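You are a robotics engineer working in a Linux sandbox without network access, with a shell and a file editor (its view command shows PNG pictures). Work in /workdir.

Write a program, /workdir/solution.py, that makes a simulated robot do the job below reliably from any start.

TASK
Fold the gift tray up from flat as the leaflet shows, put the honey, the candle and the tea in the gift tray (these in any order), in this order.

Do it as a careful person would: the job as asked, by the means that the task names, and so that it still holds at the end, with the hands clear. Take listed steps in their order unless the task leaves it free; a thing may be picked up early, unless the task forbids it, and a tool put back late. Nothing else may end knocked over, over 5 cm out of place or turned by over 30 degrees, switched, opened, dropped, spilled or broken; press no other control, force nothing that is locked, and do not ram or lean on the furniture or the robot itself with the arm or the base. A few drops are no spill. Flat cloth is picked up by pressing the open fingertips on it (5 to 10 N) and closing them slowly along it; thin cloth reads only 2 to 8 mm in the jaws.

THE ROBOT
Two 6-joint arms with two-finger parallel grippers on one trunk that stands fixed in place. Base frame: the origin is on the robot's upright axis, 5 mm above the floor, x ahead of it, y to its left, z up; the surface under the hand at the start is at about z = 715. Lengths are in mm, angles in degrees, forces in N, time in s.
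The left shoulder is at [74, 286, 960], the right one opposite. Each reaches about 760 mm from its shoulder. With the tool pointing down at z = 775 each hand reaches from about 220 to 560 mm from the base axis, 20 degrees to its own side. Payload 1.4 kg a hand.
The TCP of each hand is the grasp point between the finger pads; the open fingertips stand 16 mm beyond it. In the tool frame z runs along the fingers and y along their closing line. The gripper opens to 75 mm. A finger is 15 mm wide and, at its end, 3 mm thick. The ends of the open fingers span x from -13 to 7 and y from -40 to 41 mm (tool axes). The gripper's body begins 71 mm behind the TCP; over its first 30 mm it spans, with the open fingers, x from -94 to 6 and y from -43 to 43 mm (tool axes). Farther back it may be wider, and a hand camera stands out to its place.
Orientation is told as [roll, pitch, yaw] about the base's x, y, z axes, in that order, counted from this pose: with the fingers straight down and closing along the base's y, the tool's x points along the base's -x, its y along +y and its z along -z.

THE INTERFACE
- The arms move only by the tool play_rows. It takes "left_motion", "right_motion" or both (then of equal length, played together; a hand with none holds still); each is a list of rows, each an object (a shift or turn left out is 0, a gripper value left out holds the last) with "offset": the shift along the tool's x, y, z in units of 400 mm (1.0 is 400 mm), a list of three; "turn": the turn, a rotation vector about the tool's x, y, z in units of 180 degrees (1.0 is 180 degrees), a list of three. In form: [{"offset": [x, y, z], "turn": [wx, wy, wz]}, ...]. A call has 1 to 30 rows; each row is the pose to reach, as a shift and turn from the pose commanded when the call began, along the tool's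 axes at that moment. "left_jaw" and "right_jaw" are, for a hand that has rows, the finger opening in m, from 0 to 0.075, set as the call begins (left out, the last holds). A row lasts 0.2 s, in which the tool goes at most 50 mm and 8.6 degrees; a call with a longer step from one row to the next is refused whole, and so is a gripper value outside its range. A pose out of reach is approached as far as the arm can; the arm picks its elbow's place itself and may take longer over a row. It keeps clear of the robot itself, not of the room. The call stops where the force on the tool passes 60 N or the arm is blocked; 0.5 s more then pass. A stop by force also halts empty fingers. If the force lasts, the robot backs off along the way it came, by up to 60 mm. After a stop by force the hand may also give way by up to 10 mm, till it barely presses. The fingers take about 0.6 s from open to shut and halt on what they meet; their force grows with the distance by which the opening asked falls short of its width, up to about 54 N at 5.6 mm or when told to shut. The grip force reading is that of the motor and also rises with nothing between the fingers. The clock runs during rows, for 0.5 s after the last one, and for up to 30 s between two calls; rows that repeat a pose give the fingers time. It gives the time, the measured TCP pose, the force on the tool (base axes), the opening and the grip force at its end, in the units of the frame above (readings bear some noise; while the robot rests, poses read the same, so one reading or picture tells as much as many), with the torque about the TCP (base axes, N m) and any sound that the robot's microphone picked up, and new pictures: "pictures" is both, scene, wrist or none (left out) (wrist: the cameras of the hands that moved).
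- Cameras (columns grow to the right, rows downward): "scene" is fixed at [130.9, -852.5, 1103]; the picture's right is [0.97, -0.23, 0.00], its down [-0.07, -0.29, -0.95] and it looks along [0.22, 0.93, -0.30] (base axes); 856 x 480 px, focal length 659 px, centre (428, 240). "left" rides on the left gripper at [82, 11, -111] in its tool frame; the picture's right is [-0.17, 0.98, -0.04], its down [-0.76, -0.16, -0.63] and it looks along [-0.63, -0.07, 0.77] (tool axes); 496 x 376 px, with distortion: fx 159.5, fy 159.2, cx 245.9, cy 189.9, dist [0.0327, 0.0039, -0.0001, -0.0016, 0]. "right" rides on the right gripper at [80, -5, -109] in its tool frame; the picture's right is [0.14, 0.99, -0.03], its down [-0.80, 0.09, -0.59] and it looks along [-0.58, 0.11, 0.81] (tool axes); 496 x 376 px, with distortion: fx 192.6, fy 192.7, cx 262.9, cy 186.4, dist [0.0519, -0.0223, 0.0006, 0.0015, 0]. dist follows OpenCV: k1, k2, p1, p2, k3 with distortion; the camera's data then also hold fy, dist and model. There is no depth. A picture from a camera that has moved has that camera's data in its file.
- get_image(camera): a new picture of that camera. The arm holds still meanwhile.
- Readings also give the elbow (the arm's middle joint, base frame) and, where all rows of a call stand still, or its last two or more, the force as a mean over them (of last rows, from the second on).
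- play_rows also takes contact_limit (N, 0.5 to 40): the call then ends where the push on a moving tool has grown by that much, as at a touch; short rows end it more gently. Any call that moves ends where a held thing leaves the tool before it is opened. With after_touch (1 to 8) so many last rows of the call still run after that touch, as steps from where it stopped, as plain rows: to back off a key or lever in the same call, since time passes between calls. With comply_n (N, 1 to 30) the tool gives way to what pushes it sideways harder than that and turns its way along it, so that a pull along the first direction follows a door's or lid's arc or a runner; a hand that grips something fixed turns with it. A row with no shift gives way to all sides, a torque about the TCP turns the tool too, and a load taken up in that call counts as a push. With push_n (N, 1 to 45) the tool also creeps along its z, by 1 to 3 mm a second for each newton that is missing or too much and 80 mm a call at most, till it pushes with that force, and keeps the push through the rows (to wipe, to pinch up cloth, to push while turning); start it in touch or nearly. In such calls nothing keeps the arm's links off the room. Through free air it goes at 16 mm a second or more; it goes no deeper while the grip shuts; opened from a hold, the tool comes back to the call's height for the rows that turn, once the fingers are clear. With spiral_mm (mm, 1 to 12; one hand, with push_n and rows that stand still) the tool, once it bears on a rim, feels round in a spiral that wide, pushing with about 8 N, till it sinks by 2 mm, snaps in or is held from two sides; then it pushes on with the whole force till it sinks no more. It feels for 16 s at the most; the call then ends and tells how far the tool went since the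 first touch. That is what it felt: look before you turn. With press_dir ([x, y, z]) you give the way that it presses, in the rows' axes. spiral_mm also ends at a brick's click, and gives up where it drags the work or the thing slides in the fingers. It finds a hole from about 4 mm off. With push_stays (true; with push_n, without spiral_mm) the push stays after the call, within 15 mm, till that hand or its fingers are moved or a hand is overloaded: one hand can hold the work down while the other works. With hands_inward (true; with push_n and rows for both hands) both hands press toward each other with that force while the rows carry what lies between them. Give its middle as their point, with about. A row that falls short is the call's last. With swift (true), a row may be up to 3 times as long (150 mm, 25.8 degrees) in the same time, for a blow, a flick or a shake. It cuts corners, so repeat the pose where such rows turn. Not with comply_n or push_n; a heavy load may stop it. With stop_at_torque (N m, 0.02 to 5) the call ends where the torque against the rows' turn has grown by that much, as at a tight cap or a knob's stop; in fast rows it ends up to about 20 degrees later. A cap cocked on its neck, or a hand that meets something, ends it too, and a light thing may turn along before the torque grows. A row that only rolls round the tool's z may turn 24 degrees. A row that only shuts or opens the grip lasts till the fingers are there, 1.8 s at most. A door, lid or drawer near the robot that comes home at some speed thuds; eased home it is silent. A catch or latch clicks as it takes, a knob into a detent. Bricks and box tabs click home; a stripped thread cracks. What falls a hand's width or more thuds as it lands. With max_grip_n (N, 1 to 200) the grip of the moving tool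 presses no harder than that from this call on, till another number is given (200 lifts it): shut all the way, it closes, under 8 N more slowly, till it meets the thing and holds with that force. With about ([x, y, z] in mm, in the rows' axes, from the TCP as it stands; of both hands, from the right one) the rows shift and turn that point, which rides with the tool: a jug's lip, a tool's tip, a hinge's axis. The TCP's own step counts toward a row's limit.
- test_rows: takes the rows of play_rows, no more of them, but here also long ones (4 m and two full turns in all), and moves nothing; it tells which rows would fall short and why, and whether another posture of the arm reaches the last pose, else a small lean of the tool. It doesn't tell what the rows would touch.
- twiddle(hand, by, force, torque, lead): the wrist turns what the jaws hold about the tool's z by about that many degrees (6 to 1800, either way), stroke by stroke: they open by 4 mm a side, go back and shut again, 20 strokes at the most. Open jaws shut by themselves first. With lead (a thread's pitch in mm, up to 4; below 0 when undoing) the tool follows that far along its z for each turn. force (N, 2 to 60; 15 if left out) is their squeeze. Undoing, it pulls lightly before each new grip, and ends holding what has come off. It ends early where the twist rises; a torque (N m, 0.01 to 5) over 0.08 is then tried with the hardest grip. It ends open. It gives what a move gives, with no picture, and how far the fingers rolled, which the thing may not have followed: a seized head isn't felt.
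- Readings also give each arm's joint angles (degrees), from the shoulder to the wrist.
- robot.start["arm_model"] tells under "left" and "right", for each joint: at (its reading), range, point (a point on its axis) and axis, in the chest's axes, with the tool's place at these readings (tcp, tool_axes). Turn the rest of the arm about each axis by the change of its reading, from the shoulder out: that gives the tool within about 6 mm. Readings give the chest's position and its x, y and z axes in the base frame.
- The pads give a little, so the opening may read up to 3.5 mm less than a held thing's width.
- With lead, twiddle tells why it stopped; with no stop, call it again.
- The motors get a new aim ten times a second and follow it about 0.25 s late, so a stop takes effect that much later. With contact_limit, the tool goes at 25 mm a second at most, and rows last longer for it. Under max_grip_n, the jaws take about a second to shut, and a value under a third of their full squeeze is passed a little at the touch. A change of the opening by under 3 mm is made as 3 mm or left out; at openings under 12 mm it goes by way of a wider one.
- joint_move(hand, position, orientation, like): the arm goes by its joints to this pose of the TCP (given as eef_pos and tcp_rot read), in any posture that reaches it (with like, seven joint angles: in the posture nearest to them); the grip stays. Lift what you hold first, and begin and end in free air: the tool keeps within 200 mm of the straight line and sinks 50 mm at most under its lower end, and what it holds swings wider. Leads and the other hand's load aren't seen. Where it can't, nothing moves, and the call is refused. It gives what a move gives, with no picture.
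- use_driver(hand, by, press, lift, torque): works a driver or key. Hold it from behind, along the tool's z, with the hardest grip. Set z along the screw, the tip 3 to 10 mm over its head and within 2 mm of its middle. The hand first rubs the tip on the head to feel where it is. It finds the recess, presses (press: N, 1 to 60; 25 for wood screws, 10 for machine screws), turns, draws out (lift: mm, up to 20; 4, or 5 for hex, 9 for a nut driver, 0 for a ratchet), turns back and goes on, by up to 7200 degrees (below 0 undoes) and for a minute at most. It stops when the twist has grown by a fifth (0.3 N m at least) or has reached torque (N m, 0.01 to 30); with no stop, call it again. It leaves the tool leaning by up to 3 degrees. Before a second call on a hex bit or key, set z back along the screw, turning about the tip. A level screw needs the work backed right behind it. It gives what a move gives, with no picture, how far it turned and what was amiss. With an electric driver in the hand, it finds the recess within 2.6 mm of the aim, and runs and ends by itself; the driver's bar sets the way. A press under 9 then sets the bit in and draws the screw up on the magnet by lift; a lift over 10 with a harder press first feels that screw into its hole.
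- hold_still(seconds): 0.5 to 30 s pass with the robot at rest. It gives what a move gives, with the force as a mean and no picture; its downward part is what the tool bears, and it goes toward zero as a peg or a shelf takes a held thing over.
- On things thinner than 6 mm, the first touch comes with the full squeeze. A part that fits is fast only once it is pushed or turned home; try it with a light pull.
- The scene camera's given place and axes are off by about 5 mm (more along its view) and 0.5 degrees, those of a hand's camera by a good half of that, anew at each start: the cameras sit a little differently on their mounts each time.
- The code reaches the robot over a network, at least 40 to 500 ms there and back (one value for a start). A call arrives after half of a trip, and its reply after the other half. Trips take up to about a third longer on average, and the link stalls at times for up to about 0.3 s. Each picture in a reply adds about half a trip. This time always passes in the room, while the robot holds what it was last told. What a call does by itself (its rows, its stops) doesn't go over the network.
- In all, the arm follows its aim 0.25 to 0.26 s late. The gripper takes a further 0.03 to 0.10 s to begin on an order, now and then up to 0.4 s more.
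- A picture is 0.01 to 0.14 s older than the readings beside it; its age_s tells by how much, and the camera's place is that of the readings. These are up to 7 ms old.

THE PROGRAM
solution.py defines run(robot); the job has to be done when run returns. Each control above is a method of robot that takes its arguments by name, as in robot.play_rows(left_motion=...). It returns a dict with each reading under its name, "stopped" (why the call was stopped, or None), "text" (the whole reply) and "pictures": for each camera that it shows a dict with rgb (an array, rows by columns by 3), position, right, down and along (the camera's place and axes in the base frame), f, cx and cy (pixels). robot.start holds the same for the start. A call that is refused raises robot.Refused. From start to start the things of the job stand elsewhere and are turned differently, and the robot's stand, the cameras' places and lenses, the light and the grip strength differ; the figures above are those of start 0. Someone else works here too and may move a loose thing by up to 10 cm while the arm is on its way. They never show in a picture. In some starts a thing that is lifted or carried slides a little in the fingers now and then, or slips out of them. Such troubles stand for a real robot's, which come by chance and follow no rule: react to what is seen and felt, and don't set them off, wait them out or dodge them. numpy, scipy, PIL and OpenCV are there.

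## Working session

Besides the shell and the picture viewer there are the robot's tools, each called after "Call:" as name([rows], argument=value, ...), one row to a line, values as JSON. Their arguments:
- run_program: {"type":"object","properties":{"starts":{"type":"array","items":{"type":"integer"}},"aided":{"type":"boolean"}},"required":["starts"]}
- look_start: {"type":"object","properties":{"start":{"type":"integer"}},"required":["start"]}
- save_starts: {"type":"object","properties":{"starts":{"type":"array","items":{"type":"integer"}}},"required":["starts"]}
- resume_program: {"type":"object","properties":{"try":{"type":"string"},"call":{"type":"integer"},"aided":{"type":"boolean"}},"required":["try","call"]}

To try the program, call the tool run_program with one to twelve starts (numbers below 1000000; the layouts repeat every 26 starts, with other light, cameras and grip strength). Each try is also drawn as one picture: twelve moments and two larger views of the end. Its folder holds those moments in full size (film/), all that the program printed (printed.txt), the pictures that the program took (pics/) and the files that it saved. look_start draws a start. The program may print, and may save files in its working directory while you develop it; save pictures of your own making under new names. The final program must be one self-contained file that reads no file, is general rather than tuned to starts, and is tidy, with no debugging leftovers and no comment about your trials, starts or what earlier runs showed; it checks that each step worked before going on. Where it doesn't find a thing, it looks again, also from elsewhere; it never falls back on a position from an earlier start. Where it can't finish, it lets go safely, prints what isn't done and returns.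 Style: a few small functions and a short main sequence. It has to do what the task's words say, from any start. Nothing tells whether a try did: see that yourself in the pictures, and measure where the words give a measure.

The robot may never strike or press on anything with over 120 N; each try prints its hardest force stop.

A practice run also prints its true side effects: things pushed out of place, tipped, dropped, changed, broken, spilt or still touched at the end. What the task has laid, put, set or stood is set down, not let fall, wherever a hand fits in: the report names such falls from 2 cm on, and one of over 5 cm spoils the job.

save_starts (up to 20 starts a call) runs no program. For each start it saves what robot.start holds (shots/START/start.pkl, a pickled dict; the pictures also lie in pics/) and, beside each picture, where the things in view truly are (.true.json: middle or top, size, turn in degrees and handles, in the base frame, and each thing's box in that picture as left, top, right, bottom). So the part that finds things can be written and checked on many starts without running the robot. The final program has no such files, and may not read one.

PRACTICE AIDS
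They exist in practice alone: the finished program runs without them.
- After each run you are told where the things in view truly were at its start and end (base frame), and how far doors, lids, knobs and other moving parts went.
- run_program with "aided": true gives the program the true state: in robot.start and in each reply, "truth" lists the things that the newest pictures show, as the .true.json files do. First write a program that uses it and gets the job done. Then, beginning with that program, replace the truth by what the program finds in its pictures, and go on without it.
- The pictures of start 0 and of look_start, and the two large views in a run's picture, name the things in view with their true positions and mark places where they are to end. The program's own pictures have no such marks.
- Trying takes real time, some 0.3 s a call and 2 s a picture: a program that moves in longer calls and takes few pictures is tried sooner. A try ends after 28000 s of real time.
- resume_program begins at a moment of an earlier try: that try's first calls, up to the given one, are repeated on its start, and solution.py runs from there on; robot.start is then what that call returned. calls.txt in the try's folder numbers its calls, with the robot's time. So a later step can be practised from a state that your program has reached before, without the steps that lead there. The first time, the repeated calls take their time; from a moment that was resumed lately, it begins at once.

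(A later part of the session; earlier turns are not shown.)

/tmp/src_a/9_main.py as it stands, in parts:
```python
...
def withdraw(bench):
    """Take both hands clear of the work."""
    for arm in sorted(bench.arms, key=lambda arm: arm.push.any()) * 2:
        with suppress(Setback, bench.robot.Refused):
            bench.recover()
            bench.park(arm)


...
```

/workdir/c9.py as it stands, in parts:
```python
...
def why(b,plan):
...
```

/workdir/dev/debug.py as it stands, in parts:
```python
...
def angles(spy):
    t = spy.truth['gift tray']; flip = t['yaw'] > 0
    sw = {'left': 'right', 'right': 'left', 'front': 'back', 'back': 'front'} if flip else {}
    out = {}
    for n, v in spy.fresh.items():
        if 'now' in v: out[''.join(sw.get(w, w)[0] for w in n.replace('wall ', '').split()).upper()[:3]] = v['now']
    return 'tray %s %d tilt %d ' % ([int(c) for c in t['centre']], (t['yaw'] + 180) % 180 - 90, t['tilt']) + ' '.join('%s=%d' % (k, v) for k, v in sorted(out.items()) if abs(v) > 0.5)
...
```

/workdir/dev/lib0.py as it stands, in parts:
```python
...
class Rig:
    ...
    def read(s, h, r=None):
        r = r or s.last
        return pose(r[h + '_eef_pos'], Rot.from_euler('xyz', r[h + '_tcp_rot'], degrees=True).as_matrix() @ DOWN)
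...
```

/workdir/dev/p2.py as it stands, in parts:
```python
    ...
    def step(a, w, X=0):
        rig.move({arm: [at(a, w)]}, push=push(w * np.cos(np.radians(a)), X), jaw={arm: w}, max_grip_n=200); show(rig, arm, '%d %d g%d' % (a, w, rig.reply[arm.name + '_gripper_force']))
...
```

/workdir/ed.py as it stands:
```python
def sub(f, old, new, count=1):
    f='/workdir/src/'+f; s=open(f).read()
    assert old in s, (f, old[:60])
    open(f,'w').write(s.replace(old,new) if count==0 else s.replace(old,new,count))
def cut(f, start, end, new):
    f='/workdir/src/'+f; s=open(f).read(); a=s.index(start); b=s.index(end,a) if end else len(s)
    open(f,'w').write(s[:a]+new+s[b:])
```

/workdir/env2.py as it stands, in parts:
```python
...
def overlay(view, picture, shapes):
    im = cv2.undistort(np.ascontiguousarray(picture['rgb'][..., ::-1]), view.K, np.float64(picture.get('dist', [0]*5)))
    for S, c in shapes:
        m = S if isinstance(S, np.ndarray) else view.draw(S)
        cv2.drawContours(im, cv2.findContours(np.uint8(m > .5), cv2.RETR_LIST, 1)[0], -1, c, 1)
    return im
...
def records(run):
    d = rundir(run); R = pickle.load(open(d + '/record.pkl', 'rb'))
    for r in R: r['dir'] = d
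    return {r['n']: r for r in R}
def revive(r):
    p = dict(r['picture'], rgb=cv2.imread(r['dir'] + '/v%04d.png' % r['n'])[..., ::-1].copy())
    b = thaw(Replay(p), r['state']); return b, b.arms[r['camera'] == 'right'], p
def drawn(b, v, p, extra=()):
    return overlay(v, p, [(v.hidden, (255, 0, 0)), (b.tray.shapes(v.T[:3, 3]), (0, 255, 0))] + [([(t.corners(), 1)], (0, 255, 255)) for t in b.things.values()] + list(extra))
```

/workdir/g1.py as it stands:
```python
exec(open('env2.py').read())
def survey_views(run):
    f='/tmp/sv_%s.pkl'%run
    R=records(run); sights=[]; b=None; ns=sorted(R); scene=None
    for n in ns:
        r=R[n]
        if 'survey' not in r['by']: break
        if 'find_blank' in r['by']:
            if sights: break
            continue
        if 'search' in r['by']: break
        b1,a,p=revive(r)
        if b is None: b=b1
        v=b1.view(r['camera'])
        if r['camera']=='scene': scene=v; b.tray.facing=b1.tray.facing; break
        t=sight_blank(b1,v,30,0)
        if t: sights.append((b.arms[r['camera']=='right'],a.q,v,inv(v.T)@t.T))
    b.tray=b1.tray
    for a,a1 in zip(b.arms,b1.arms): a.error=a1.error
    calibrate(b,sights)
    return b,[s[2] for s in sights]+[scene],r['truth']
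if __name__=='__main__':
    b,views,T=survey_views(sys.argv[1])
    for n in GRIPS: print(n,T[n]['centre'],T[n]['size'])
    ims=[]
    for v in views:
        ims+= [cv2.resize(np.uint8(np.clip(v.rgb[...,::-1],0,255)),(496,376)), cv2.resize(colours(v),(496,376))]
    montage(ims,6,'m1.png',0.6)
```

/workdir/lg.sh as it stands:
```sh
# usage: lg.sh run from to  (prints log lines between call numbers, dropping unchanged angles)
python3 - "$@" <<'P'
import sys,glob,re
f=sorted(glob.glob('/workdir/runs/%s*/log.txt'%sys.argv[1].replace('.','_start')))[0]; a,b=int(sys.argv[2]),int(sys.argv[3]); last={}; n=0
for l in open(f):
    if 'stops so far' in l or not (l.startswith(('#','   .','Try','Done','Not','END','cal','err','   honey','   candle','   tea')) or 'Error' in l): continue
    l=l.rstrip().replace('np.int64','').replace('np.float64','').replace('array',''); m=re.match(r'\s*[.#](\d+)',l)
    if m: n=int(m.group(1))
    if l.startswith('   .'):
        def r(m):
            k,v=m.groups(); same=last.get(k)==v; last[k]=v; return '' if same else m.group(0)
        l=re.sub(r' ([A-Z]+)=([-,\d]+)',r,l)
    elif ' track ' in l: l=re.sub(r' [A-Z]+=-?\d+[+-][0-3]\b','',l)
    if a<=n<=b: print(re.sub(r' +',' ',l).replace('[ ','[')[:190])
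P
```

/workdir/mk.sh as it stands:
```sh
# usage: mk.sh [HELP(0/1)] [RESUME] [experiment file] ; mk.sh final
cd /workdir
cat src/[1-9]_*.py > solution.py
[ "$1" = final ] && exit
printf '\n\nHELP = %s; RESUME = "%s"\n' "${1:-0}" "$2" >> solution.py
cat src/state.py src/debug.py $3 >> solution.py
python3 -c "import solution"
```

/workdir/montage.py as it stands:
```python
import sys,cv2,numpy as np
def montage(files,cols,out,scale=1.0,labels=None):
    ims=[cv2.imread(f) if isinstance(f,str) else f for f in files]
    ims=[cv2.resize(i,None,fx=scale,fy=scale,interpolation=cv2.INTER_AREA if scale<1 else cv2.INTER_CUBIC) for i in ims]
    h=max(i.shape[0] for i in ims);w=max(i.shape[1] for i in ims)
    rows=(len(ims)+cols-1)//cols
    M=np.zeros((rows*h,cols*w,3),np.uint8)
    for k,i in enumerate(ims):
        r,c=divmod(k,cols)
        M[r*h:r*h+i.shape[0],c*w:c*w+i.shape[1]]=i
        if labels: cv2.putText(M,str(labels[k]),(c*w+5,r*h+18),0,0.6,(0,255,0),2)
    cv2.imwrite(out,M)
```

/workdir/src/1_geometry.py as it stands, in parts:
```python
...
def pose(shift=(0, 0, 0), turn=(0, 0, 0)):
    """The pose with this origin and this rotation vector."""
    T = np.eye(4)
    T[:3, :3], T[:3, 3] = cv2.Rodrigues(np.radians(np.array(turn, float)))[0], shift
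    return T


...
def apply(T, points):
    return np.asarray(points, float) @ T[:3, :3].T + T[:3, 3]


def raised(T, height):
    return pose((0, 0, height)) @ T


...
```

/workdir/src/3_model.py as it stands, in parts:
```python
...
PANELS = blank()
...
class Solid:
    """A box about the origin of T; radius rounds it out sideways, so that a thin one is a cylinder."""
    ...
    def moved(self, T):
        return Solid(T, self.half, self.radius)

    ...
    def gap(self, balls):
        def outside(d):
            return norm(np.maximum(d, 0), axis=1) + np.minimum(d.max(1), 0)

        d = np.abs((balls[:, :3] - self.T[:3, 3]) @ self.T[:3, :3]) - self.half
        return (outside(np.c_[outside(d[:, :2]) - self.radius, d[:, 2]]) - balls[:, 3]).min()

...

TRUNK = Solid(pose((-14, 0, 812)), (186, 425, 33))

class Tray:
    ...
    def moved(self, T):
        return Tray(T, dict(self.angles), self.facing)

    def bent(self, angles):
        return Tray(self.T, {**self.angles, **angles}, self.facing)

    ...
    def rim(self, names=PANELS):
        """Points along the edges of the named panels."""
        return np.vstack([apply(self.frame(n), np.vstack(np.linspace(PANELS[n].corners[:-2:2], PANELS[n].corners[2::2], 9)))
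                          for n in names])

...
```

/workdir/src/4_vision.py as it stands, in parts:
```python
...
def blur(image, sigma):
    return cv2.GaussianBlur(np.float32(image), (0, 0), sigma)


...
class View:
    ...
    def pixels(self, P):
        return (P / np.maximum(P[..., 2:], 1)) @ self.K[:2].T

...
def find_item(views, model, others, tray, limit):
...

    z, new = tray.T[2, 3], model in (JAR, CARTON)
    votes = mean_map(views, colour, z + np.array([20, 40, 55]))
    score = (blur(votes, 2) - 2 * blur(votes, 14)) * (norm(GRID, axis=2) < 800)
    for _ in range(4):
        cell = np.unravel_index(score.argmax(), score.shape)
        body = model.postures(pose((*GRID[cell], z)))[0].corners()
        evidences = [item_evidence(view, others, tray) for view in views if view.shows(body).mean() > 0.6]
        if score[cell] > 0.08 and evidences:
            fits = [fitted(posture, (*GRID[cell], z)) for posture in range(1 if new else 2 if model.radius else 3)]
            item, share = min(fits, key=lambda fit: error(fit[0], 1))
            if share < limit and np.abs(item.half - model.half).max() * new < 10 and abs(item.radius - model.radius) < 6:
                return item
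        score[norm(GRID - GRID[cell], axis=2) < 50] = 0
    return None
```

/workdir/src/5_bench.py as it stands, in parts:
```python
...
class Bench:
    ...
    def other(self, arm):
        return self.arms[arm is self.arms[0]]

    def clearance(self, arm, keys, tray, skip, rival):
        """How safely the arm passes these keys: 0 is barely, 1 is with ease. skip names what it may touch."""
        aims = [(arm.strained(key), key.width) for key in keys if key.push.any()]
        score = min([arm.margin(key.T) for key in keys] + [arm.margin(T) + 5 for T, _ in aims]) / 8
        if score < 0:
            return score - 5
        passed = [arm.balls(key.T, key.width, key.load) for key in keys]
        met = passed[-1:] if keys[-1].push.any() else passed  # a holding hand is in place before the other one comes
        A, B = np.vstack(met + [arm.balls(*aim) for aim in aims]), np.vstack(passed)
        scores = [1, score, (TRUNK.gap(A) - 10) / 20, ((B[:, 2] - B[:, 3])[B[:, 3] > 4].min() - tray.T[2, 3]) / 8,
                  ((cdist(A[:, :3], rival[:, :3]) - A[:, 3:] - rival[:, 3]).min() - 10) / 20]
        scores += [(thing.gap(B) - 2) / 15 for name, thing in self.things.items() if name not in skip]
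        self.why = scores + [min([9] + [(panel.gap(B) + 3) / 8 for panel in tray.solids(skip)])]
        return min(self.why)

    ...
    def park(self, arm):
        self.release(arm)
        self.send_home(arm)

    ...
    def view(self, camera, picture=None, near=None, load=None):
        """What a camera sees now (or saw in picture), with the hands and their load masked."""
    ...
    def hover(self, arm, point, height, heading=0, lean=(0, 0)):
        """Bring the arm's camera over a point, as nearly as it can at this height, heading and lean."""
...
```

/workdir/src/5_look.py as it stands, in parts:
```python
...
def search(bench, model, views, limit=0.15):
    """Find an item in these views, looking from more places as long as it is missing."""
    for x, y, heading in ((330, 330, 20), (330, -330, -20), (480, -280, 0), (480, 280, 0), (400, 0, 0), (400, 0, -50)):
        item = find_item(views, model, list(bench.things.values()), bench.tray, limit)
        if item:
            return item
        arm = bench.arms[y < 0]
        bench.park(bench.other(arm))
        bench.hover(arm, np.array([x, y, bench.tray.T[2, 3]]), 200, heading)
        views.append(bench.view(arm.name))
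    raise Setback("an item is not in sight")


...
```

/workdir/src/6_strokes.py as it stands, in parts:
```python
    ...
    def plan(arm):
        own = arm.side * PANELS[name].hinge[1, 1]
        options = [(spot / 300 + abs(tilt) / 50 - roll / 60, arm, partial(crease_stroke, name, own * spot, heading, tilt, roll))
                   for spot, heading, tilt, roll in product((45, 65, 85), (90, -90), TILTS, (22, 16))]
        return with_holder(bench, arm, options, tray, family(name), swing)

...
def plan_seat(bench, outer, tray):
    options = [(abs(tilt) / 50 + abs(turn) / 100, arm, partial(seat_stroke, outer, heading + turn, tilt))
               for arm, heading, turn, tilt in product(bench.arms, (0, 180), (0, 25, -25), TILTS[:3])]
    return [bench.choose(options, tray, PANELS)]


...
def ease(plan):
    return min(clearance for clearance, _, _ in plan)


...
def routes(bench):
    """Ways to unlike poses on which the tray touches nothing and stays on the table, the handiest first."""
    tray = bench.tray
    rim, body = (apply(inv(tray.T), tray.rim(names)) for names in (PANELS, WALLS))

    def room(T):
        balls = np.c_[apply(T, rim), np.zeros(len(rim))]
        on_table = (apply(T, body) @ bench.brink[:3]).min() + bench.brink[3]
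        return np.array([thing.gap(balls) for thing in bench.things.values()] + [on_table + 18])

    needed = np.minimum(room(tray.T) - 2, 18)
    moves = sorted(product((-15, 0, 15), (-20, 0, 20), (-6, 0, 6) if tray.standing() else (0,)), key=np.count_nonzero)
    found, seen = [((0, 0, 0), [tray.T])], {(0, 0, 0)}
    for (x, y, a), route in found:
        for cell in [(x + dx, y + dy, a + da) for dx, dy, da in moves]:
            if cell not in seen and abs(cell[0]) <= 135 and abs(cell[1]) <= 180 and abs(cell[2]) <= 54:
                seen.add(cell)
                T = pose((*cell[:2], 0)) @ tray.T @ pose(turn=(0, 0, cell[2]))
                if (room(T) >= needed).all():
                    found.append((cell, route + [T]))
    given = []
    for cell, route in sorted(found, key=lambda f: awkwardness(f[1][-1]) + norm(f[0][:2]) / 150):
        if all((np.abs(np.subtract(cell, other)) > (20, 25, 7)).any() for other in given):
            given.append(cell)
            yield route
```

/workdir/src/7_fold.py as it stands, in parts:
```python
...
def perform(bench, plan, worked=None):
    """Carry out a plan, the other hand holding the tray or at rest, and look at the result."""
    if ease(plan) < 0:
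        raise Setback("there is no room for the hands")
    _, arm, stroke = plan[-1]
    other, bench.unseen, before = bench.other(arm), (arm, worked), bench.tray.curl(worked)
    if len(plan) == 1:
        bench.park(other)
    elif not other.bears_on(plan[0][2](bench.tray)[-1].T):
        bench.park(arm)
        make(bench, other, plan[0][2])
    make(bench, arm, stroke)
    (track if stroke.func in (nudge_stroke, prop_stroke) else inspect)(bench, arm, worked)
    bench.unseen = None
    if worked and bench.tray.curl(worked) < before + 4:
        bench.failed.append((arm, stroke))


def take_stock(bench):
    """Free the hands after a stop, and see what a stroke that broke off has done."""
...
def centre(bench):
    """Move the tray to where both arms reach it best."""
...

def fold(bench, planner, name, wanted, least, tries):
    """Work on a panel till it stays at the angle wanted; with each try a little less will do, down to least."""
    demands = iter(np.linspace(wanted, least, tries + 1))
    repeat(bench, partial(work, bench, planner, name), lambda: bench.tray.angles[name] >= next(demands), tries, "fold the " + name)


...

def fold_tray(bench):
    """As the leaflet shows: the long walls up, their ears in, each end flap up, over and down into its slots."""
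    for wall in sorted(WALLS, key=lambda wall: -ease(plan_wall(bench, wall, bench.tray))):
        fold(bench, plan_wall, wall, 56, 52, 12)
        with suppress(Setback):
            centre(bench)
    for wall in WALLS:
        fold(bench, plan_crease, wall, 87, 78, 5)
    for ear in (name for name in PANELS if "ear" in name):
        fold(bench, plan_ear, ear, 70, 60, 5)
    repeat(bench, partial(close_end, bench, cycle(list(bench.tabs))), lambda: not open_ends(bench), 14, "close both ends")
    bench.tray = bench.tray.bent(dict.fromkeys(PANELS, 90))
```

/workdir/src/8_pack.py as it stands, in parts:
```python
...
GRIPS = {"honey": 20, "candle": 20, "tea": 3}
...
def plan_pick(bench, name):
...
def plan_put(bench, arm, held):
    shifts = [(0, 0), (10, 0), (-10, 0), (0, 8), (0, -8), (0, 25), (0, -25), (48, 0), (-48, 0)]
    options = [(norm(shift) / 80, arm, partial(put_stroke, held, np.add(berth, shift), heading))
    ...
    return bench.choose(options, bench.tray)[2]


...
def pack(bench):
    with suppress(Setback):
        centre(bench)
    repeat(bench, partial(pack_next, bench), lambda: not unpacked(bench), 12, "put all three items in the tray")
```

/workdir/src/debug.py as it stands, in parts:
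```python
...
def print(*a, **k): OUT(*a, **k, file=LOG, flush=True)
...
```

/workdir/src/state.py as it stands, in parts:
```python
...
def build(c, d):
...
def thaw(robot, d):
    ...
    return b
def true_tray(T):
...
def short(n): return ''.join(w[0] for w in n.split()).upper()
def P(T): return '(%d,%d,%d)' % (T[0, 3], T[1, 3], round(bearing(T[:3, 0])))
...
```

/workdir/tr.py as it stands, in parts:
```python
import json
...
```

```bash
cd /workdir && sh lg.sh 092 0 999 | cut -c1-150
```

```text
#482 t972 STEP left outer
#482 t972 PLAN 1.0 l seat_stroke ['left outer', 0, 0]
 .483 r [-101 -315 207] err [-2 -1 -1] F [3 -1 0] w 0.0 g 37.4 (374,-26,2) FW=88 BW=88 LFE=89 LBE=89 LO=89 LT=80 LI=98 RFE=89 RBE=89 RO=89 RT=81 RI=97
 .484 l [-2 99 116] err [-2 2 -2] F [-3 3 0] w 0.0 g 33.9 (374,-26,2)
#485 track (374,-26,2) d[-1.4 -1.1 1.3] -0.7 tilt0 LT=80+10 LI=98-9 RT=81+9 RI=97-8
 .486 l [-1 97 116] err [-1 0 -2] F [3 -3 0] w 0.0 g 33.5 (374,-26,2) H=249,209,-1,0 C=29,-348,-1,0 T=111,-353,-1,0
 .487 l [-2 98 62] err [-2 0 -3] F [0 -1 1] w 0.0 g 34.0 (374,-26,2)
 .488 l [-2 101 61] err [-2 3 -4] F [3 -2 -1] w 0.0 g 34.0 (374,-26,2)
 .489 l [-3 99 62] err [-3 2 -3] F [0 0 -3] w 0.0 g 33.9 (374,-26,2)
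 .490 l [2 97 65] err [2 0 1] F [0 1 -2] w 0.0 g 33.1 (374,-26,2)
 .491 l [3 96 57] err [3 -1 2] F [0 1 2] w 0.0 g 34.1 (374,-26,2)
 .492 l [4 94 58] err [4 -3 2] F [0 -1 20] w 0.0 g 33.7 (374,-26,2) LT=90 LI=90
 .493 l [2 97 60] err [2 -1 2] F [0 0 -2] w 0.0 g 34.0 (374,-26,2) FW=89 LI=88
 .494 l [3 97 121] err [3 0 4] F [0 -1 -1] w 0.0 g 34.0 (374,-26,2)
 .495 l [-1 83 128] err [-1 1 -2] F [-3 3 -1] w 0.0 g 34.4 (374,-26,2)
#496 track (374,-26,2) d[1.7 1.4 1.4] 0.6 tilt0 LT=90-91 LI=88+20 RT=81+9 RI=97-8
#496 t997 STEP right outer
#496 t997 PLAN 1.0 r seat_stroke ['right outer', 0, 0]
 .497 l [-74 377 206] err [-1 1 0] F [4 0 0] w 0.0 g 33.6 (374,-26,2) H=251,201,-1,0 C=18,-351,-1,0 T=99,-358,-1,0
 .498 r [0 -95 115] err [0 2 -2] F [-3 -2 1] w 0.0 g 38.0 (374,-26,2)
#499 track (374,-26,2) d[0.5 0.7 2.3] -0.1 tilt0 LT=90-91 LI=88+20 RT=81+9 RI=97-8
 .500 r [-1 -96 114] err [-1 1 -3] F [3 1 0] w 0.0 g 38.3 (374,-26,2) H=250,204,-2,0 C=23,-350,-2,0 T=104,-356,-2,0
 .501 r [-3 -96 62] err [-3 1 -2] F [0 0 1] w 0.0 g 37.6 (374,-26,2)
 .502 r [-2 -99 63] err [-2 -2 -1] F [-3 -1 0] w 0.0 g 37.9 (374,-26,2)
 .503 r [0 -97 64] err [0 1 -1] F [-2 -2 0] w 0.0 g 38.3 (374,-26,2)
 .504 r [0 -97 55] err [0 0 -1] F [0 0 1] w 0.0 g 38.7 (374,-26,2)
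 .505 r [1 -96 54] err [1 2 -1] F [1 0 19] w 0.0 g 38.2 (374,-26,2) BW=89 RT=90 RI=90
 .506 r [-1 -98 57] err [-1 -1 -1] F [-1 0 -2] w 0.0 g 38.4 (374,-26,2) RI=89
 .507 r [1 -98 118] err [1 0 1] F [-1 1 -2] w 0.0 g 38.5 (374,-26,2)
 .508 r [-1 -86 129] err [-1 -3 -1] F [-4 -1 -1] w 0.0 g 38.4 (374,-26,2)
#509 track (374,-26,2) d[2.5 -3.7 -0.6] -1.0 tilt0 LT=90-91 LI=88+20 RT=90-72 RI=89+21
END calls 509 time 1023.8 cpu 4
```

```bash
cd /workdir && python3 - <<'E'
from ed import *
sub('7_fold.py','''def fold(bench, planner''','''def attempt(bench, step, *args):
    """Try a step that helps, but that the job can do without."""
    with suppress(Setback, bench.robot.Refused):
        take_stock(bench)
        step(bench, *args)


def fold(bench, planner''')
sub('7_fold.py','''        with suppress(Setback):
            centre(bench)
''','''        attempt(bench, centre)
''')
sub('7_fold.py','''    bench.tray = bench.tray.bent(dict.fromkeys(PANELS, 90))
''','''    bench.tray = bench.tray.bent(dict.fromkeys(PANELS, 90))
    attempt(bench, centre)
    for outer in bench.tabs:
        attempt(bench, seat_end, outer)
''')
sub('7_fold.py','''def fold_tray(bench):''','''def seat_end(bench, outer):
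    perform(bench, plan_seat(bench, outer, bench.tray))


def fold_tray(bench):''')
sub('7_fold.py','(nudge_stroke, prop_stroke)','(nudge_stroke, prop_stroke, seat_stroke)')
sub('8_pack.py','''    with suppress(Setback):
        centre(bench)
''','')
E
rm /tmp/sv_091.19.pkl; python3 g2.py 091.19; grep "STEP pack" runs/091_start18/log.txt runs/091_start21/log.txt; python3 - <<'E'
exec(open('/workdir/env2.py').read())
R=records('091.18'); last=None
for n in sorted(R):
    c=R[n]['truth']['honey']['centre']
    if c!=last: print(n,c,R[n]['by'][-3:],P(true_tray(R[n]['truth']).T)); last=c
E
grep PLAN runs/091_start18/log.txt | sed 's/np.int64//g; s/np.float64//g; s/_stroke//g; s/array//g' | cut -c1-120
```

```text
091.19
  FAIL missing
   candle (441,-131,-107) d[-1.7 -1.3 -1.8] size[ 0.   0.  -3.6] r1.9 yaw0 tilt0
   tea (390,-208,-89) d[-0.  -3.1 -1.8] size[ 1.9 -0.1 -2.6] r0.0 yaw-1 tilt0
runs/091_start18/log.txt:#526 t1121 STEP pack
runs/091_start18/log.txt:#528 t1125 STEP pack
runs/091_start21/log.txt:#515 t920 STEP pack
runs/091_start21/log.txt:#547 t970 STEP pack
runs/091_start21/log.txt:#570 t1001 STEP pack
11 [360.0, 30.0, 750.0] ['repeat', 'survey', 'find_blank'] (455,-126,-33)
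239 [359.0, 30.0, 750.0] ['perform', 'inspect', 'track'] (430,-70,-14)
329 [356.0, 31.0, 750.0] ['perform', 'track'] (426,-68,-16)
419 [349.0, 35.0, 750.0] ['perform', 'inspect', 'track'] (424,-68,-14)
526 [320.0, 45.0, 750.0] ['perform', 'inspect', 'track'] (400,-46,-8)
#43 t86 PLAN 1.0 r wall ['front wall', -70, 90, 0, 40]
#61 t157 PLAN 1.0 r wall ['front wall', -70, 90, 0, 40]
#78 t196 PLAN 1.0 r wall ['front wall', -70, 90, 0, 40]
#95 t235 PLAN 1.0 l grip ['front wall', 0, -90, 0]
#111 t270 PLAN 1.0 r wall ['back wall', 70, -90, 0, 40]
#131 t318 PLAN 1.0 r wall ['back wall', 35, -90, 0, 40]
#148 t358 PLAN 1.0 r wall ['back wall', 35, -90, 0, 40]
#163 t395 PLAN 0.5 l hold [] + 1.0 r crease ['front wall', (-85.0), 90, -20, 22]
#191 t455 PLAN 0.7 l hold [] + 0.8 r crease ['back wall', (85.0), -90, 10, 22]
#220 t513 PLAN 1.0 r grip ['front wall', 0, 90, 0]
#239 t561 PLAN 0.9 r hold [] + 1.0 l ear ['left front ear', (90), 0, ([ 0., 12.])]
#258 t603 PLAN 1.0 r hold [] + 0.5 l ear ['left back ear', (45), 0, ([-24.,   0.])]
#277 t650 PLAN 1.0 l hold [] + 1.0 r ear ['right front ear', (-60), 45, ([0., 0.])]
#299 t702 PLAN 1.0 l hold [] + 1.0 r ear ['right back ear', (-75), 0, ([ -0., -12.])]
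#308 t728 PLAN 1.0 l prop ['front wall', 0, -90, 0]
#329 t764 PLAN 1.0 r prop ['back wall', 0, -90, 0]
#348 t798 PLAN 1.0 r hold [] + 1.0 l nudge ['left outer', 0, 90, 0, 8]
#371 t841 PLAN 0.5 r hold [] + 1.0 l end ['left outer', 90, -10, 42]
#429 t945 PLAN 1.0 l hold [] + 1.0 r nudge ['right outer', 0, -90, 0, 8]
#451 t988 PLAN 1.0 l hold [] + 1.0 r end ['right outer', -90, 0, 42]
#510 t1088 PLAN 1.0 l grip ['front wall', 0, -90, 0]
```

```bash
cd /workdir && python3 - <<'E'
exec(open('/workdir/env2.py').read())
R=records('091.18'); last=None
for n in sorted(R):
    if n in (61,95,111,163,191,220,222,239,329,419,510,526):
        b=thaw(None,R[n]['state']); T=R[n]['truth']; t=true_tray(T); rim=b.tray.rim(); h=b.things['honey']
        print(n,apply(inv(b.tray.T),h.T[:3,3]),apply(inv(t.T),np.array(T['honey']['centre'])),'gap %.1f'%h.gap(np.c_[rim,0*rim[:,0]]),{short(k):round(v) for k,v in b.tray.angles.items() if 'front' in k})
E
V=1 python3 g2.py 091.19
```

```text
61 [-163.    79.2   28.1] [-167.1   81.1   29.5] gap 20.8 {'FW': 0, 'LFE': 0, 'RFE': 0}
95 [-165.1   79.2   29.1] [-167.1   77.9   29.5] gap 34.6 {'FW': 40, 'LFE': 0, 'RFE': 0}
111 [-165.    79.5   30.6] [-125.8  130.4   29.5] gap 66.0 {'FW': 81, 'LFE': 0, 'RFE': 0}
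163 [-123.4  126.5   28.7] [-118.9  123.3   29.5] gap 23.6 {'FW': 79, 'LFE': 0, 'RFE': 0}
191 [-118.6  126.    29.3] [-118.2  130.1   29.5] gap 18.7 {'FW': 79, 'LFE': 0, 'RFE': 0}
220 [-116.5  126.8   29.4] [-118.9  124.9   29.5] gap 2.3 {'FW': 92, 'LFE': -35, 'RFE': -35}
239 [-120.2  121.1   30.4] [-93.1  79.9  29.5] gap 8.7 {'FW': 91, 'LFE': -34, 'RFE': -35}
329 [-90.7  79.5  29.8] [-94.6  75.9  29.5] gap -1.1 {'FW': 88, 'LFE': 76, 'RFE': 87}
419 [-90.1  78.6  28.7] [-97.7  81.8  29.5] gap -0.5 {'FW': 90, 'LFE': 74, 'RFE': 86}
526 [-88.8  72.   28.8] [-91.9  79.   29.5] gap -1.4 {'FW': 90, 'LFE': 90, 'RFE': 90}
091.19
    cand 0.51 [ 385. -195.] -> [ 386.7 -216. ] [56.  39.9 77.6] 0.0 share 0.026 n8
    cand 0.51 [ 386.7 -216. ] -> [ 386.8 -216.2] [55.8 39.9 77.5] 0.0 share 0.027 n8
    cand 0.63 [ 435. -140.] -> [ 436.1 -137.3] [ 0.   0.  63.5] 22.4 share 0.015 n9
    cand 0.63 [ 436.1 -137.3] -> [ 436.4 -137.4] [ 0.   0.  63.5] 22.4 share 0.014 n9
    cand 0.11 [125. 695.] -> [139.7 740. ] [ 0.  0. 67.] 23.4 share 0.231 n1
    cand 0.11 [139.7 740. ] -> [155.2 777.6] [ 0.   0.  66.5] 23.5 share 0.284 n1
    cand 0.48 [ 385. -195.] -> [ 386.7 -216.3] [55.7 39.9 77.6] 0.0 share 0.026 n8
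    cand 0.48 [ 386.7 -216.3] -> [ 386.9 -216.3] [55.9 39.9 77.4] 0.0 share 0.027 n8
    cand 0.63 [ 435. -140.] -> [ 436.3 -137.4] [ 0.   0.  63.5] 22.4 share 0.014 n9
    cand 0.63 [ 436.3 -137.4] -> [ 436.3 -137.5] [ 0.   0.  63.4] 22.4 share 0.013 n9
    cand 0.11 [125. 695.] -> [139.7 740. ] [ 0.  0. 67.] 23.4 share 0.231 n1
    cand 0.11 [139.7 740. ] -> [155.2 777.6] [ 0.   0.  66.5] 23.5 share 0.284 n1
    cand 0.10 [ 190. -155.] -> [ 175.8 -163.7] [ 0.   0.  68.3] 22.7 share 0.345 n6
    cand 0.10 [ 175.8 -163.7] -> [ 160.6 -171.8] [ 0.  0. 68.] 23.3 share 0.274 n6
    cand 0.10 [ 170. -390.] -> [ 169.4 -394.2] [ 0.   0.  68.9] 23.3 share 0.186 n2
    cand 0.10 [ 169.4 -394.2] -> [ 171.1 -401.3] [ 0.   0.  68.5] 23.3 share 0.185 n2
    cand 0.09 [ 135. -655.] -> [ 144.9 -638.4] [ 0.   0.  63.9] 23.6 share 0.273 n1
    cand 0.09 [ 144.9 -638.4] -> [ 149.2 -614.8] [ 0.   0.  67.2] 24.1 share 0.212 n1
  FAIL missing
   candle (441,-131,-107) d[-1.7 -1.3 -1.8] size[ 0.   0.  -3.6] r1.9 yaw0 tilt0
   tea (390,-208,-89) d[-0.  -3.1 -1.8] size[ 1.9 -0.1 -2.6] r0.0 yaw-1 tilt0
```

```bash
cd /workdir && cat > g4.py <<'E'
exec(open('env2.py').read())
ims=[]
for arg in sys.argv[1:]:
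    run,ns=arg.split(':'); R=records(run)
    for n in eval(ns+','):
        b,a,p=revive(R[n]); v=b.view(R[n]['camera']); im=drawn(b,v,p); cv2.putText(im,str(n),(5,30),0,1,(255,255,255),2); ims.append(cv2.resize(im,(496,376)))
montage(ims,3,'m1.png',1)
E
python3 g4.py 091.19:15,17,46,36,43 091.17:15
```

```text
(no output)
```

View /workdir/m1.png

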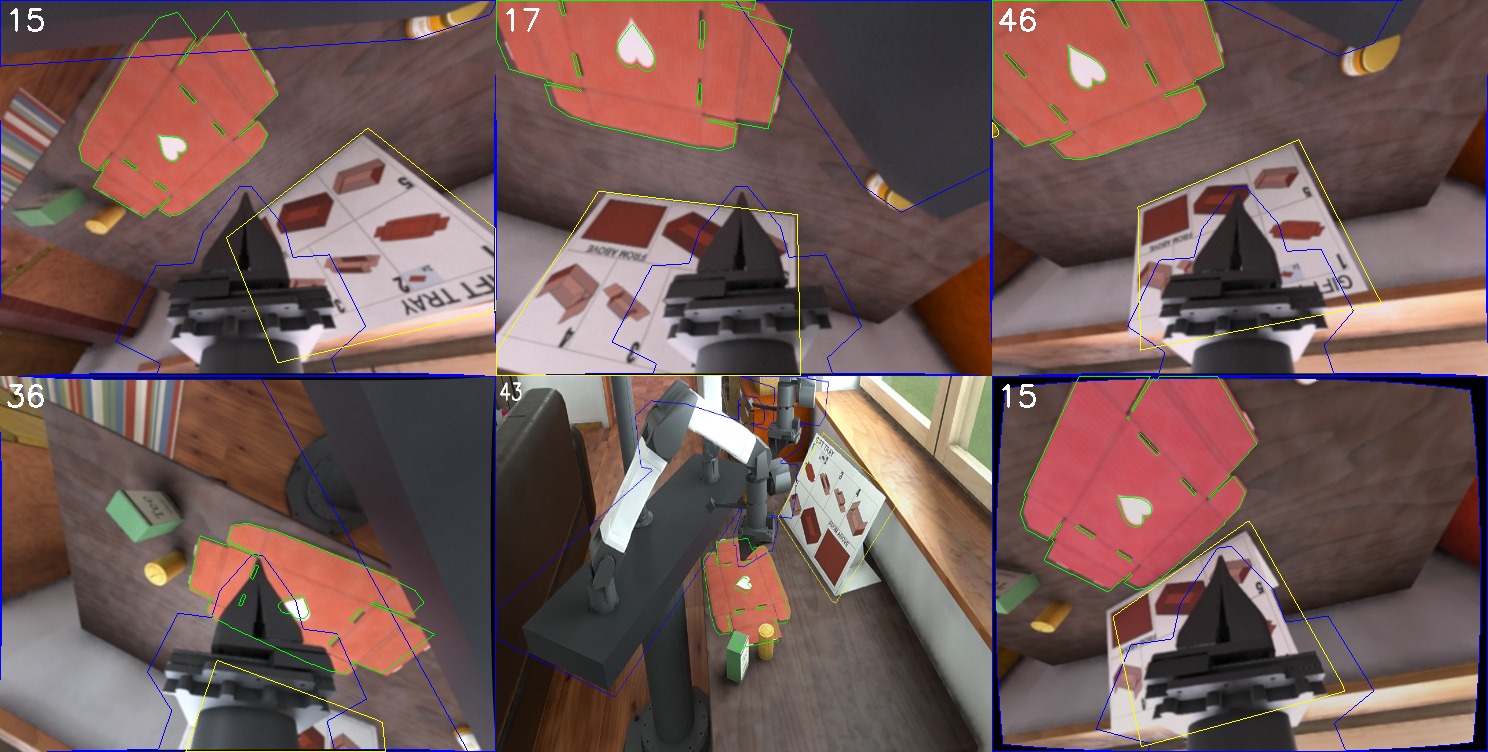

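```bash
cd /workdir && cat > g5.py <<'E'
__name__='x'
exec(open('g1.py').read())
# edge energy of the beam's edges over many calibrated views
V=[]
for f in glob.glob('/tmp/sv_*.pkl'):
    d,vs,T=pickle.load(open(f,'rb')); b=thaw(None,d); G=true_tray(T).T@inv(b.tray.T)
    for i,v in enumerate(vs):
        v=build(View,v)
        if i<len(vs)-1: v.T=G@v.T
        g=np.log(blur(v.rgb,1.2)+15); v.gx=cv2.Sobel(g,-1,1,0); v.gy=cv2.Sobel(g,-1,0,1); v.scene=i==len(vs)-1; v.ok=blur(v.rgb.sum(2)<1,4)<0.01; V.append(v)
def energy(A,B,scene):
    tot=n=0
    for v in V:
        if v.scene!=scene: continue
        P=apply(inv(v.T),np.linspace(A,B,60)); uv=v.pixels(P); m=(P[:,2]>30)&(uv>3).all(1)&(uv<v.size-4).all(1)
        if m.sum()<3: continue
        uv=uv[m]; d=uv[-1]-uv[0]; d/=norm(d); i=np.int32(uv.round()); 
        e=(v.gx[i[:,1],i[:,0]]*d[1]-v.gy[i[:,1],i[:,0]]*d[0])*v.ok[i[:,1],i[:,0]][:,None]; tot+=norm(np.clip(e,-.4,.4).sum(0)); n+=len(e)
    return tot/(n+20)
for scene in (False,True):
  for name,xs,f in (('front',range(140,190,3),lambda x,z:((x,-400,z),(x,400,z))),('left',range(400,460,3),lambda y,z:((0,y,z),(150,y,z))),('right',range(400,460,3),lambda y,z:((0,-y,z),(150,-y,z)))):
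    for zs in (range(765,800,3),range(825,865,3)):
        E=sorted([(round(float(energy(*map(np.array,f(x,z)),scene)),2),x,z) for x in xs for z in zs])[::-1][:4]; print(scene,name,E)
E
python3 g5.py
```

```text
False front [(0.24, 164, 795), (0.23, 161, 792), (0.22, 167, 798), (0.22, 161, 789)]
False front [(0.28, 164, 858), (0.28, 158, 855), (0.28, 152, 852), (0.28, 146, 849)]
False left [(0.16, 457, 789), (0.16, 454, 789), (0.16, 445, 792), (0.16, 442, 792)]
False left [(0.21, 457, 852), (0.21, 457, 849), (0.21, 454, 852), (0.21, 454, 849)]
False right [(0.14, 451, 765), (0.13, 457, 765), (0.13, 454, 765), (0.13, 448, 768)]
False right [(0.24, 448, 855), (0.24, 445, 855), (0.24, 442, 855), (0.24, 439, 855)]
True front [(0.14, 164, 798), (0.13, 167, 798), (0.13, 164, 795), (0.12, 176, 798)]
True front [(0.16, 161, 861), (0.16, 161, 858), (0.15, 170, 828), (0.15, 170, 825)]
True left [(0.17, 430, 789), (0.16, 433, 789), (0.16, 430, 792), (0.16, 427, 792)]
True left [(0.3, 439, 861), (0.29, 436, 864), (0.29, 436, 861), (0.29, 433, 864)]
True right [(0.18, 439, 798), (0.18, 439, 795), (0.18, 418, 780), (0.17, 418, 783)]
True right [(0.31, 433, 864), (0.31, 430, 861), (0.3, 457, 834), (0.3, 427, 855)]
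```

```bash
cd /workdir && cat > g6.py <<'E'
__name__='x'
exec(open('g1.py').read())
ims=[]; X,Y,Z0,Z1=160,445,792,857
C=np.array(list(product((-160,X),(-Y,Y),(Z0,Z1))),float)
for f in sorted(glob.glob('/tmp/sv_*.pkl')):
    d,vs,T=pickle.load(open(f,'rb')); b=thaw(None,d); G=true_tray(T).T@inv(b.tray.T)
    for i,v in enumerate(vs):
        v=build(View,v); scene=i==len(vs)-1
        if not scene: v.T=G@v.T
        for c in ((X,Y,Z1),(X,-Y,Z1)):
            P=apply(inv(v.T),np.array(c,float)); uv=v.pixels(P)
            if P[2]>30 and (uv>35).all() and (uv<v.size-35).all() and not (scene and (c[1]>0 or len(ims)%4)):
                im=cv2.resize(np.uint8(255*(np.clip(v.rgb[...,::-1],0,255)/255)**.6),None,fx=2,fy=2)
                for A in C:
                    for B in C:
                        if (A!=B).sum()==1:
                            Q=apply(inv(v.T),np.linspace(A,B,int(norm(A-B)/10)))
                            for u in v.pixels(Q[Q[:,2]>20]): cv2.circle(im,tuple(np.int32(u*2+.5).tolist()),1,(0,255,0),-1)
                ims.append(cv2.getRectSubPix(im,(300,300),tuple((2*uv).tolist())))
print(len(ims)); montage(ims[:15],5,'m1.png',1)
E
python3 g6.py
```

```text
27
```

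View /workdir/m1.png

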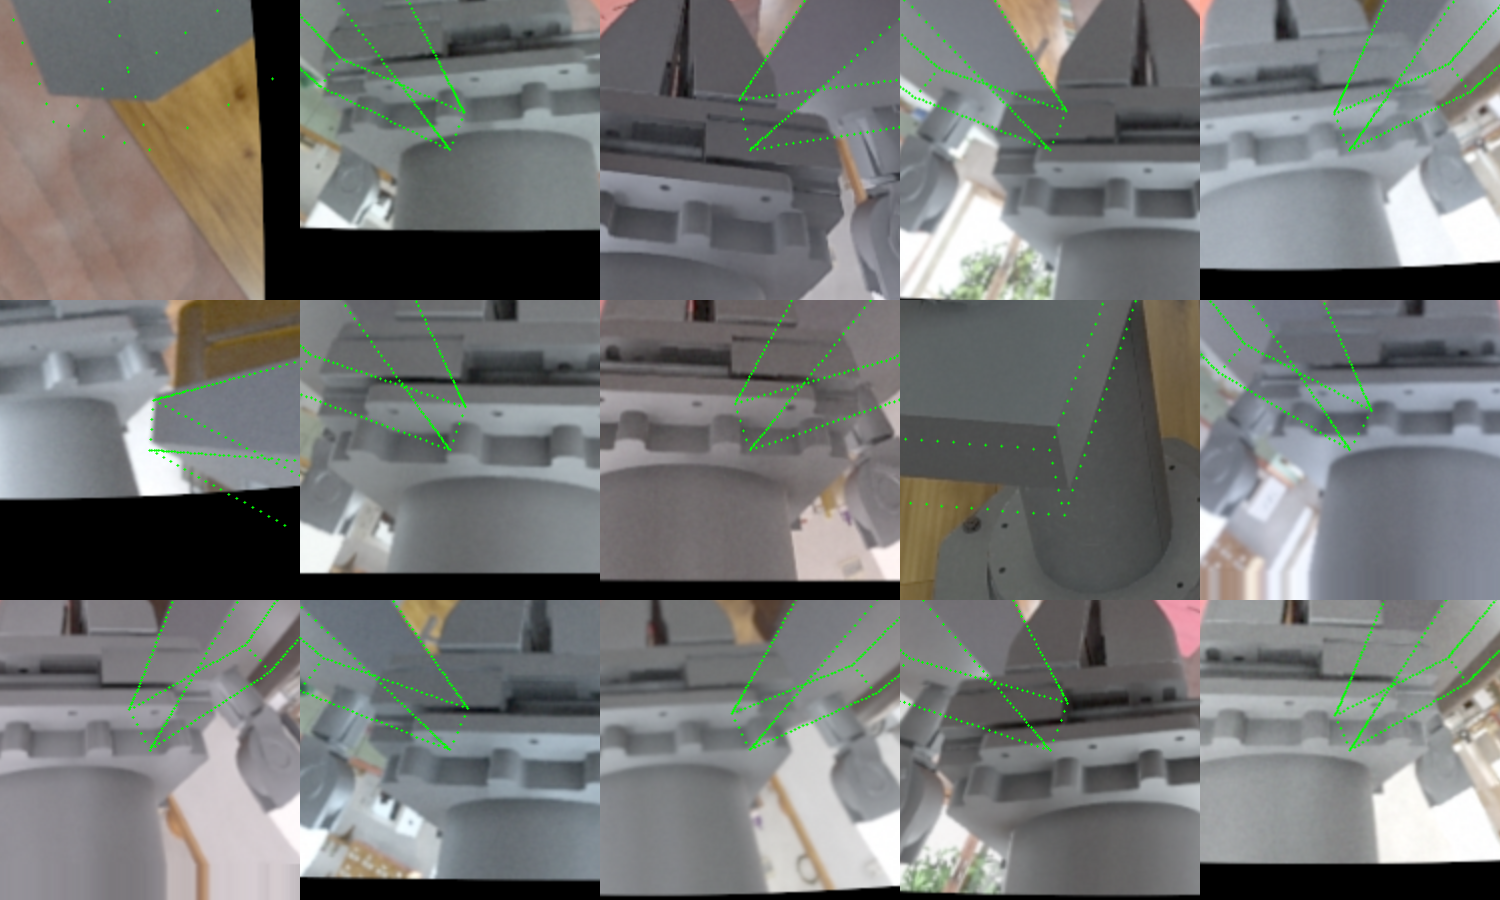

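```bash
cd /workdir && python3 - <<'E'
from ed import *
sub('3_model.py','TRUNK = Solid(pose((-14, 0, 812)), (186, 425, 33))','TRUNK = Solid(pose((-19, 0, 825)), (181, 434, 31))  # the cross beam that carries the arms')
sub('5_bench.py','(TRUNK.gap(A) - 10) / 20','(TRUNK.gap(A) - 12) / 20')
sub('4_vision.py','if score[cell] > 0.08 and evidences:','if score[cell] > (0.2 if new else 0.08) and evidences:')
sub('5_look.py','''    for x, y, heading in ((330, 330, 20), (330, -330, -20), (480, -280, 0), (480, 280, 0), (400, 0, 0), (400, 0, -50)):
''','''    for (x, y, heading), side in product(((330, 480, 10), (480, 280, 0), (330, 330, 40), (400, 20, 40)), (1, -1)):
''')
sub('5_look.py','''        arm = bench.arms[y < 0]
        bench.park(bench.other(arm))
        bench.hover(arm, np.array([x, y, bench.tray.T[2, 3]]), 200, heading)
''','''        arm = bench.arms[side < 0]
        bench.park(bench.other(arm))
        bench.hover(arm, np.array([x, y * side, bench.tray.T[2, 3]]), 170, heading * side)
''')
sub('6_strokes.py','''        balls = np.c_[apply(T, rim), np.zeros(len(rim))]
''','''        balls = np.c_[apply(T, np.minimum(rim, (999, 999, 25))), np.zeros(len(rim))]
''')
sub('6_strokes.py','''    needed = np.minimum(room(tray.T) - 2, 18)
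''','')
sub('6_strokes.py','''    found, seen = [((0, 0, 0), [tray.T])], {(0, 0, 0)}
    for (x, y, a), route in found:''','''    found, seen = [((0, 0, 0), [tray.T], np.minimum(room(tray.T) - 2, 18))], {(0, 0, 0)}
    for (x, y, a), route, needed in found:''')
sub('6_strokes.py','''                if (room(T) >= needed).all():
                    found.append((cell, route + [T]))
    given = []
    for cell, route in''','''                gaps = room(T)
                if (gaps >= needed).all():
                    found.append((cell, route + [T], np.maximum(needed, np.minimum(gaps - 4, 12))))
    given = []
    for cell, route, _ in''')
E
cat c9.sh; cat c9.py; cat c9.out | cut -c1-200 | head -60
```

```text
cd /workdir; (timeout 570 python3 c9.py "($1)[::2]" > /tmp/c9a.txt 2>&1 & timeout 570 python3 c9.py "($1)[1::2]" > /tmp/c9b.txt 2>&1; wait); cat /tmp/c9a.txt /tmp/c9b.txt | sort -n | sed 's/  / /g' | cut -c1-360
exec(open('env2.py').read())
out=pickle.load(open('starts.pkl','rb'))
Bench.recover=lambda s:None
def item(t,n):
    h=np.array(t['size'])/2; T=pose(t['centre'],(0,0,t['yaw']))
    return Solid(T,h) if n=='tea' else Solid(T,(0,0,h[2]),h[0])
def P(T): return '(%d,%d,%d)'%(T[0,3],T[1,3],bearing(T[:3,0]))
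def perform(b,plan,name=None):
    if plan[0][2].func is prop_stroke: return print('p%.1f'%ease(plan),end=' ') if ease(plan)<0.6 else None
    if name is None:
        s=plan[0][2]; goal=s.args[1 if s.func is grip_stroke else 0][-1]; print(s.func.__name__[0]+'>'+P(goal),'%.1f'%ease(plan) if ease(plan)<.9 else '',end=' '); b.tray=b.tray.moved(goal); return
    e=ease(plan); s=plan[-1][2]; f=s.func; a=b.tray.angles
    if e<0.4: print(''.join(w[0] for w in name.split())+f.__name__[0]+':%.1f'%e,end=' ')
    if f is wall_stroke: a[name]={0:24,24:40,40:72}[a[name]]
    if f is ear_stroke: a[name]=83; a[PANELS[name].parent]-=2
    if f is crease_stroke: a[name]=89; a.update(dict.fromkeys(family(name)[1:],-25))
    if f is nudge_stroke: a[family(name)[1]]=30
    if f is end_stroke: a.update(dict.fromkeys(family(name),90)); b.arms[0].clicks+=2
_choose=Bench.choose; WHY={}
def choose(b,options,tray,skip=(),rival=None):
    r=_choose(b,options,tray,skip,rival); WHY[id(r[2])]=(r,tray,skip,rival); return r
Bench.choose=choose
def why(b,plan):
    c,arm,s=min(plan,key=lambda p:p[0]); _,tray,skip,rival=WHY[id(s)]; o=b.other(arm); rival=o.balls(rest_pose(o),0) if rival is None else rival; r=[]; keys=s(tray)
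    for k in keys:
        b.why=[9,-5]; r.append((b.clearance(arm,[k],tray,skip,rival),int(np.argmin(b.why))))
    i=min(range(len(r)),key=lambda i:r[i][0]); k=keys[i]; B=arm.balls(k.T,k.width); what=(['-','joint','trunk','table','rival']+list(b.things)+['panel'])[r[i][1]]
    if what=='rival': G=cdist(B[:,:3],rival[:,:3])-B[:,3:]-rival[:,3]; u,v=np.unravel_index(G.argmin(),G.shape); ball='%d-%d'%(u,v%51)
    elif what=='joint': q=arm.posture(k.T); ball=np.argmin(np.minimum(q-arm.limits[:,0],arm.limits[:,1]-q))
    else: S=[b.things[what]] if what in b.things else [TRUNK] if what=='trunk' else tray.solids(skip); ball=np.argmin([min([99]+[s.gap(x[None]) for s in S]) for x in B])
    return '%s %.1f k%d %s %s'%(s.func.__name__[:4],c,i,what,ball)
_room=plan_room
def plan_room(b,planner,now):
    print('[%s %s]'%(short(planner.args[1]),why(b,planner(b.tray))),end=' '); pickle.dump((freeze(b),planner.args[1]),open('/tmp/c9_%d_%s.pkl'%(i,short(planner.args[1])),'wb')); return _room(b,planner,now)
for i in eval(sys.argv[1]):
    t0=time.time(); b=Bench(Fake(shot(i))); b.robot.Refused=Setback; T=truth(i); b.tray=Tray(traypose(T)); b.things={n:item(T[n],n) for n in GRIPS}; b.things['leaflet']=out[i][2]
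    ahead = level(b.things["leaflet"].T)[:3, 0]; on_table = np.vstack([b.tray.rim()] + [thing.corners() for thing in b.things.values()]); b.brink = np.r_[ahead, -(on_table @ ahead).min()]
    print(i,P(b.tray.T),end=' '); fold_tray(b)
    print('%ds'%(time.time()-t0),flush=True)
0 (276,-35,5) g>(381,-15,0)  lbee:0.3 loe:0.0 g>(351,65,0)  40s
1 (331,6,-36) g>(376,6,0)  11s
2 (343,-14,-1) g>(388,-14,-1)  g>(388,26,10)  g>(388,26,-1)  g>(418,-54,16)  g>(388,-14,-1)  g>(388,26,-1)  71s
3 (402,82,0) g>(402,82,-12)  g>(357,2,-6)  85s
4 (386,106,-13) g>(386,66,-1)  g>(386,26,-1)  g>(386,66,10)  25s
5 (424,81,-8) g>(394,41,-2)  9s
6 (446,70,0) g>(416,50,0)  g>(401,30,0)  g>(401,70,0)  g>(431,130,-24)  roe:0.1 79s
7 (457,69,5) g>(412,89,5)  g>(457,9,-18)  65s
8 (349,48,15) g>(364,68,3)  g>(379,68,15)  g>(349,48,-2)  g>(409,108,21)  g>(319,88,-8)  roe:0.2 144s
9 (353,17,-8) g>(383,17,-2)  g>(323,97,-2)  88s
10 (332,169,28) g>(377,129,-1)  g>(377,69,-13)  g>(377,69,-1)  g>(317,69,-1)  102s
11 (396,-99,-6) g>(381,-19,0)  g>(381,21,0)  15s
12 (411,-2,23) g>(381,58,0)  g>(426,18,17)  74s
13 (333,-120,-14) g>(378,-60,-2)  g>(408,-100,-32)  g>(363,-20,-2)  99s
14 (387,-151,-4) loe:0.1 24s
15 (394,14,-36) g>(379,34,0)  bwc:0.4 g>(409,74,5)  g>(424,34,11)  51s
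16 (337,-103,5) g>(382,-23,0)  g>(412,-63,0)  20s
17 (377,188,36) g>(377,148,12)  g>(377,128,6)  g>(362,168,6)  g>(317,208,36)  roe:0.1 73s
18 (455,-126,-32) g>(455,-126,-14)  g>(440,-86,-20)  g>(470,-86,-2)  22s
19 (295,69,35) g>(340,69,0)  g>(340,109,11)  g>(460,89,29)  g>(505,29,17)  143s
20 (374,-103,-9) g>(389,-23,2)  8s
21 (351,-26,50) fww:0.3 g>(381,-6,2)  g>(381,34,-9)  g>(381,-46,2)  g>(381,-46,-9)  g>(381,-6,2)  45s
22 (429,-24,45) g>(384,-4,-2)  g>(384,-4,9)  g>(384,-4,-2)  29s
23 (418,-181,40) g>(388,-41,-1) 0.5 10s
24 (474,-68,5) fww:0.3 g>(429,-48,0)  11s
25 (416,-82,-6) g>(386,-42,0)  9s
```

```bash
cd /workdir && python3 - <<'E'
from ed import *
sub('6_strokes.py','''        balls = np.c_[apply(T, np.minimum(rim, (999, 999, 25))), np.zeros(len(rim))]
''','''        balls = np.c_[apply(T, rim * (1, 1, 0.4)), np.zeros(len(rim))]
''')
s=open('c9.py').read()
s=s.replace("    if name is None:\n","    if plan[0][2].func is seat_stroke: return print('s%.1f'%ease(plan),end=' ') if ease(plan)<0.6 else None\n    if name is None:\n")
s=s.replace("    print('%ds'%","""    todo=list(GRIPS)
    while todo:
        plans={n:plan_pick(b,n) for n in todo}; n=max(todo,key=lambda n:plans[n][0]); todo.remove(n); c,arm,s=plans[n]; held=s(b.tray)[-1]
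        if c<0.6: print('PICK',n,why(b,[plans[n]]) if 0 else '%.1f'%c,s.args[2:],end=' ')
        del b.things[n]; put=plan_put(b,arm,held); keys=put(b.tray); c=WHY[id(put)][0][0]; b.things[n]=held.load.moved(raised(keys[3].T,2)@held.load.T)
        if c<0.5: print('PUT',n,'%.1f'%c,end=' ')
    print('%ds'%""")
open('c9.py','w').write(s)
E
(python3 c9.py "list(range(26))" > /tmp/c9all.txt 2>&1 &) ; cat > exp.py <<'E'
def experiment(b):
    pack(b); withdraw(b)
E
cp exp.py dev/exp_pack.py; sh mk.sh 0 091_start21/s570 exp.py
```

```text
(no output)
```

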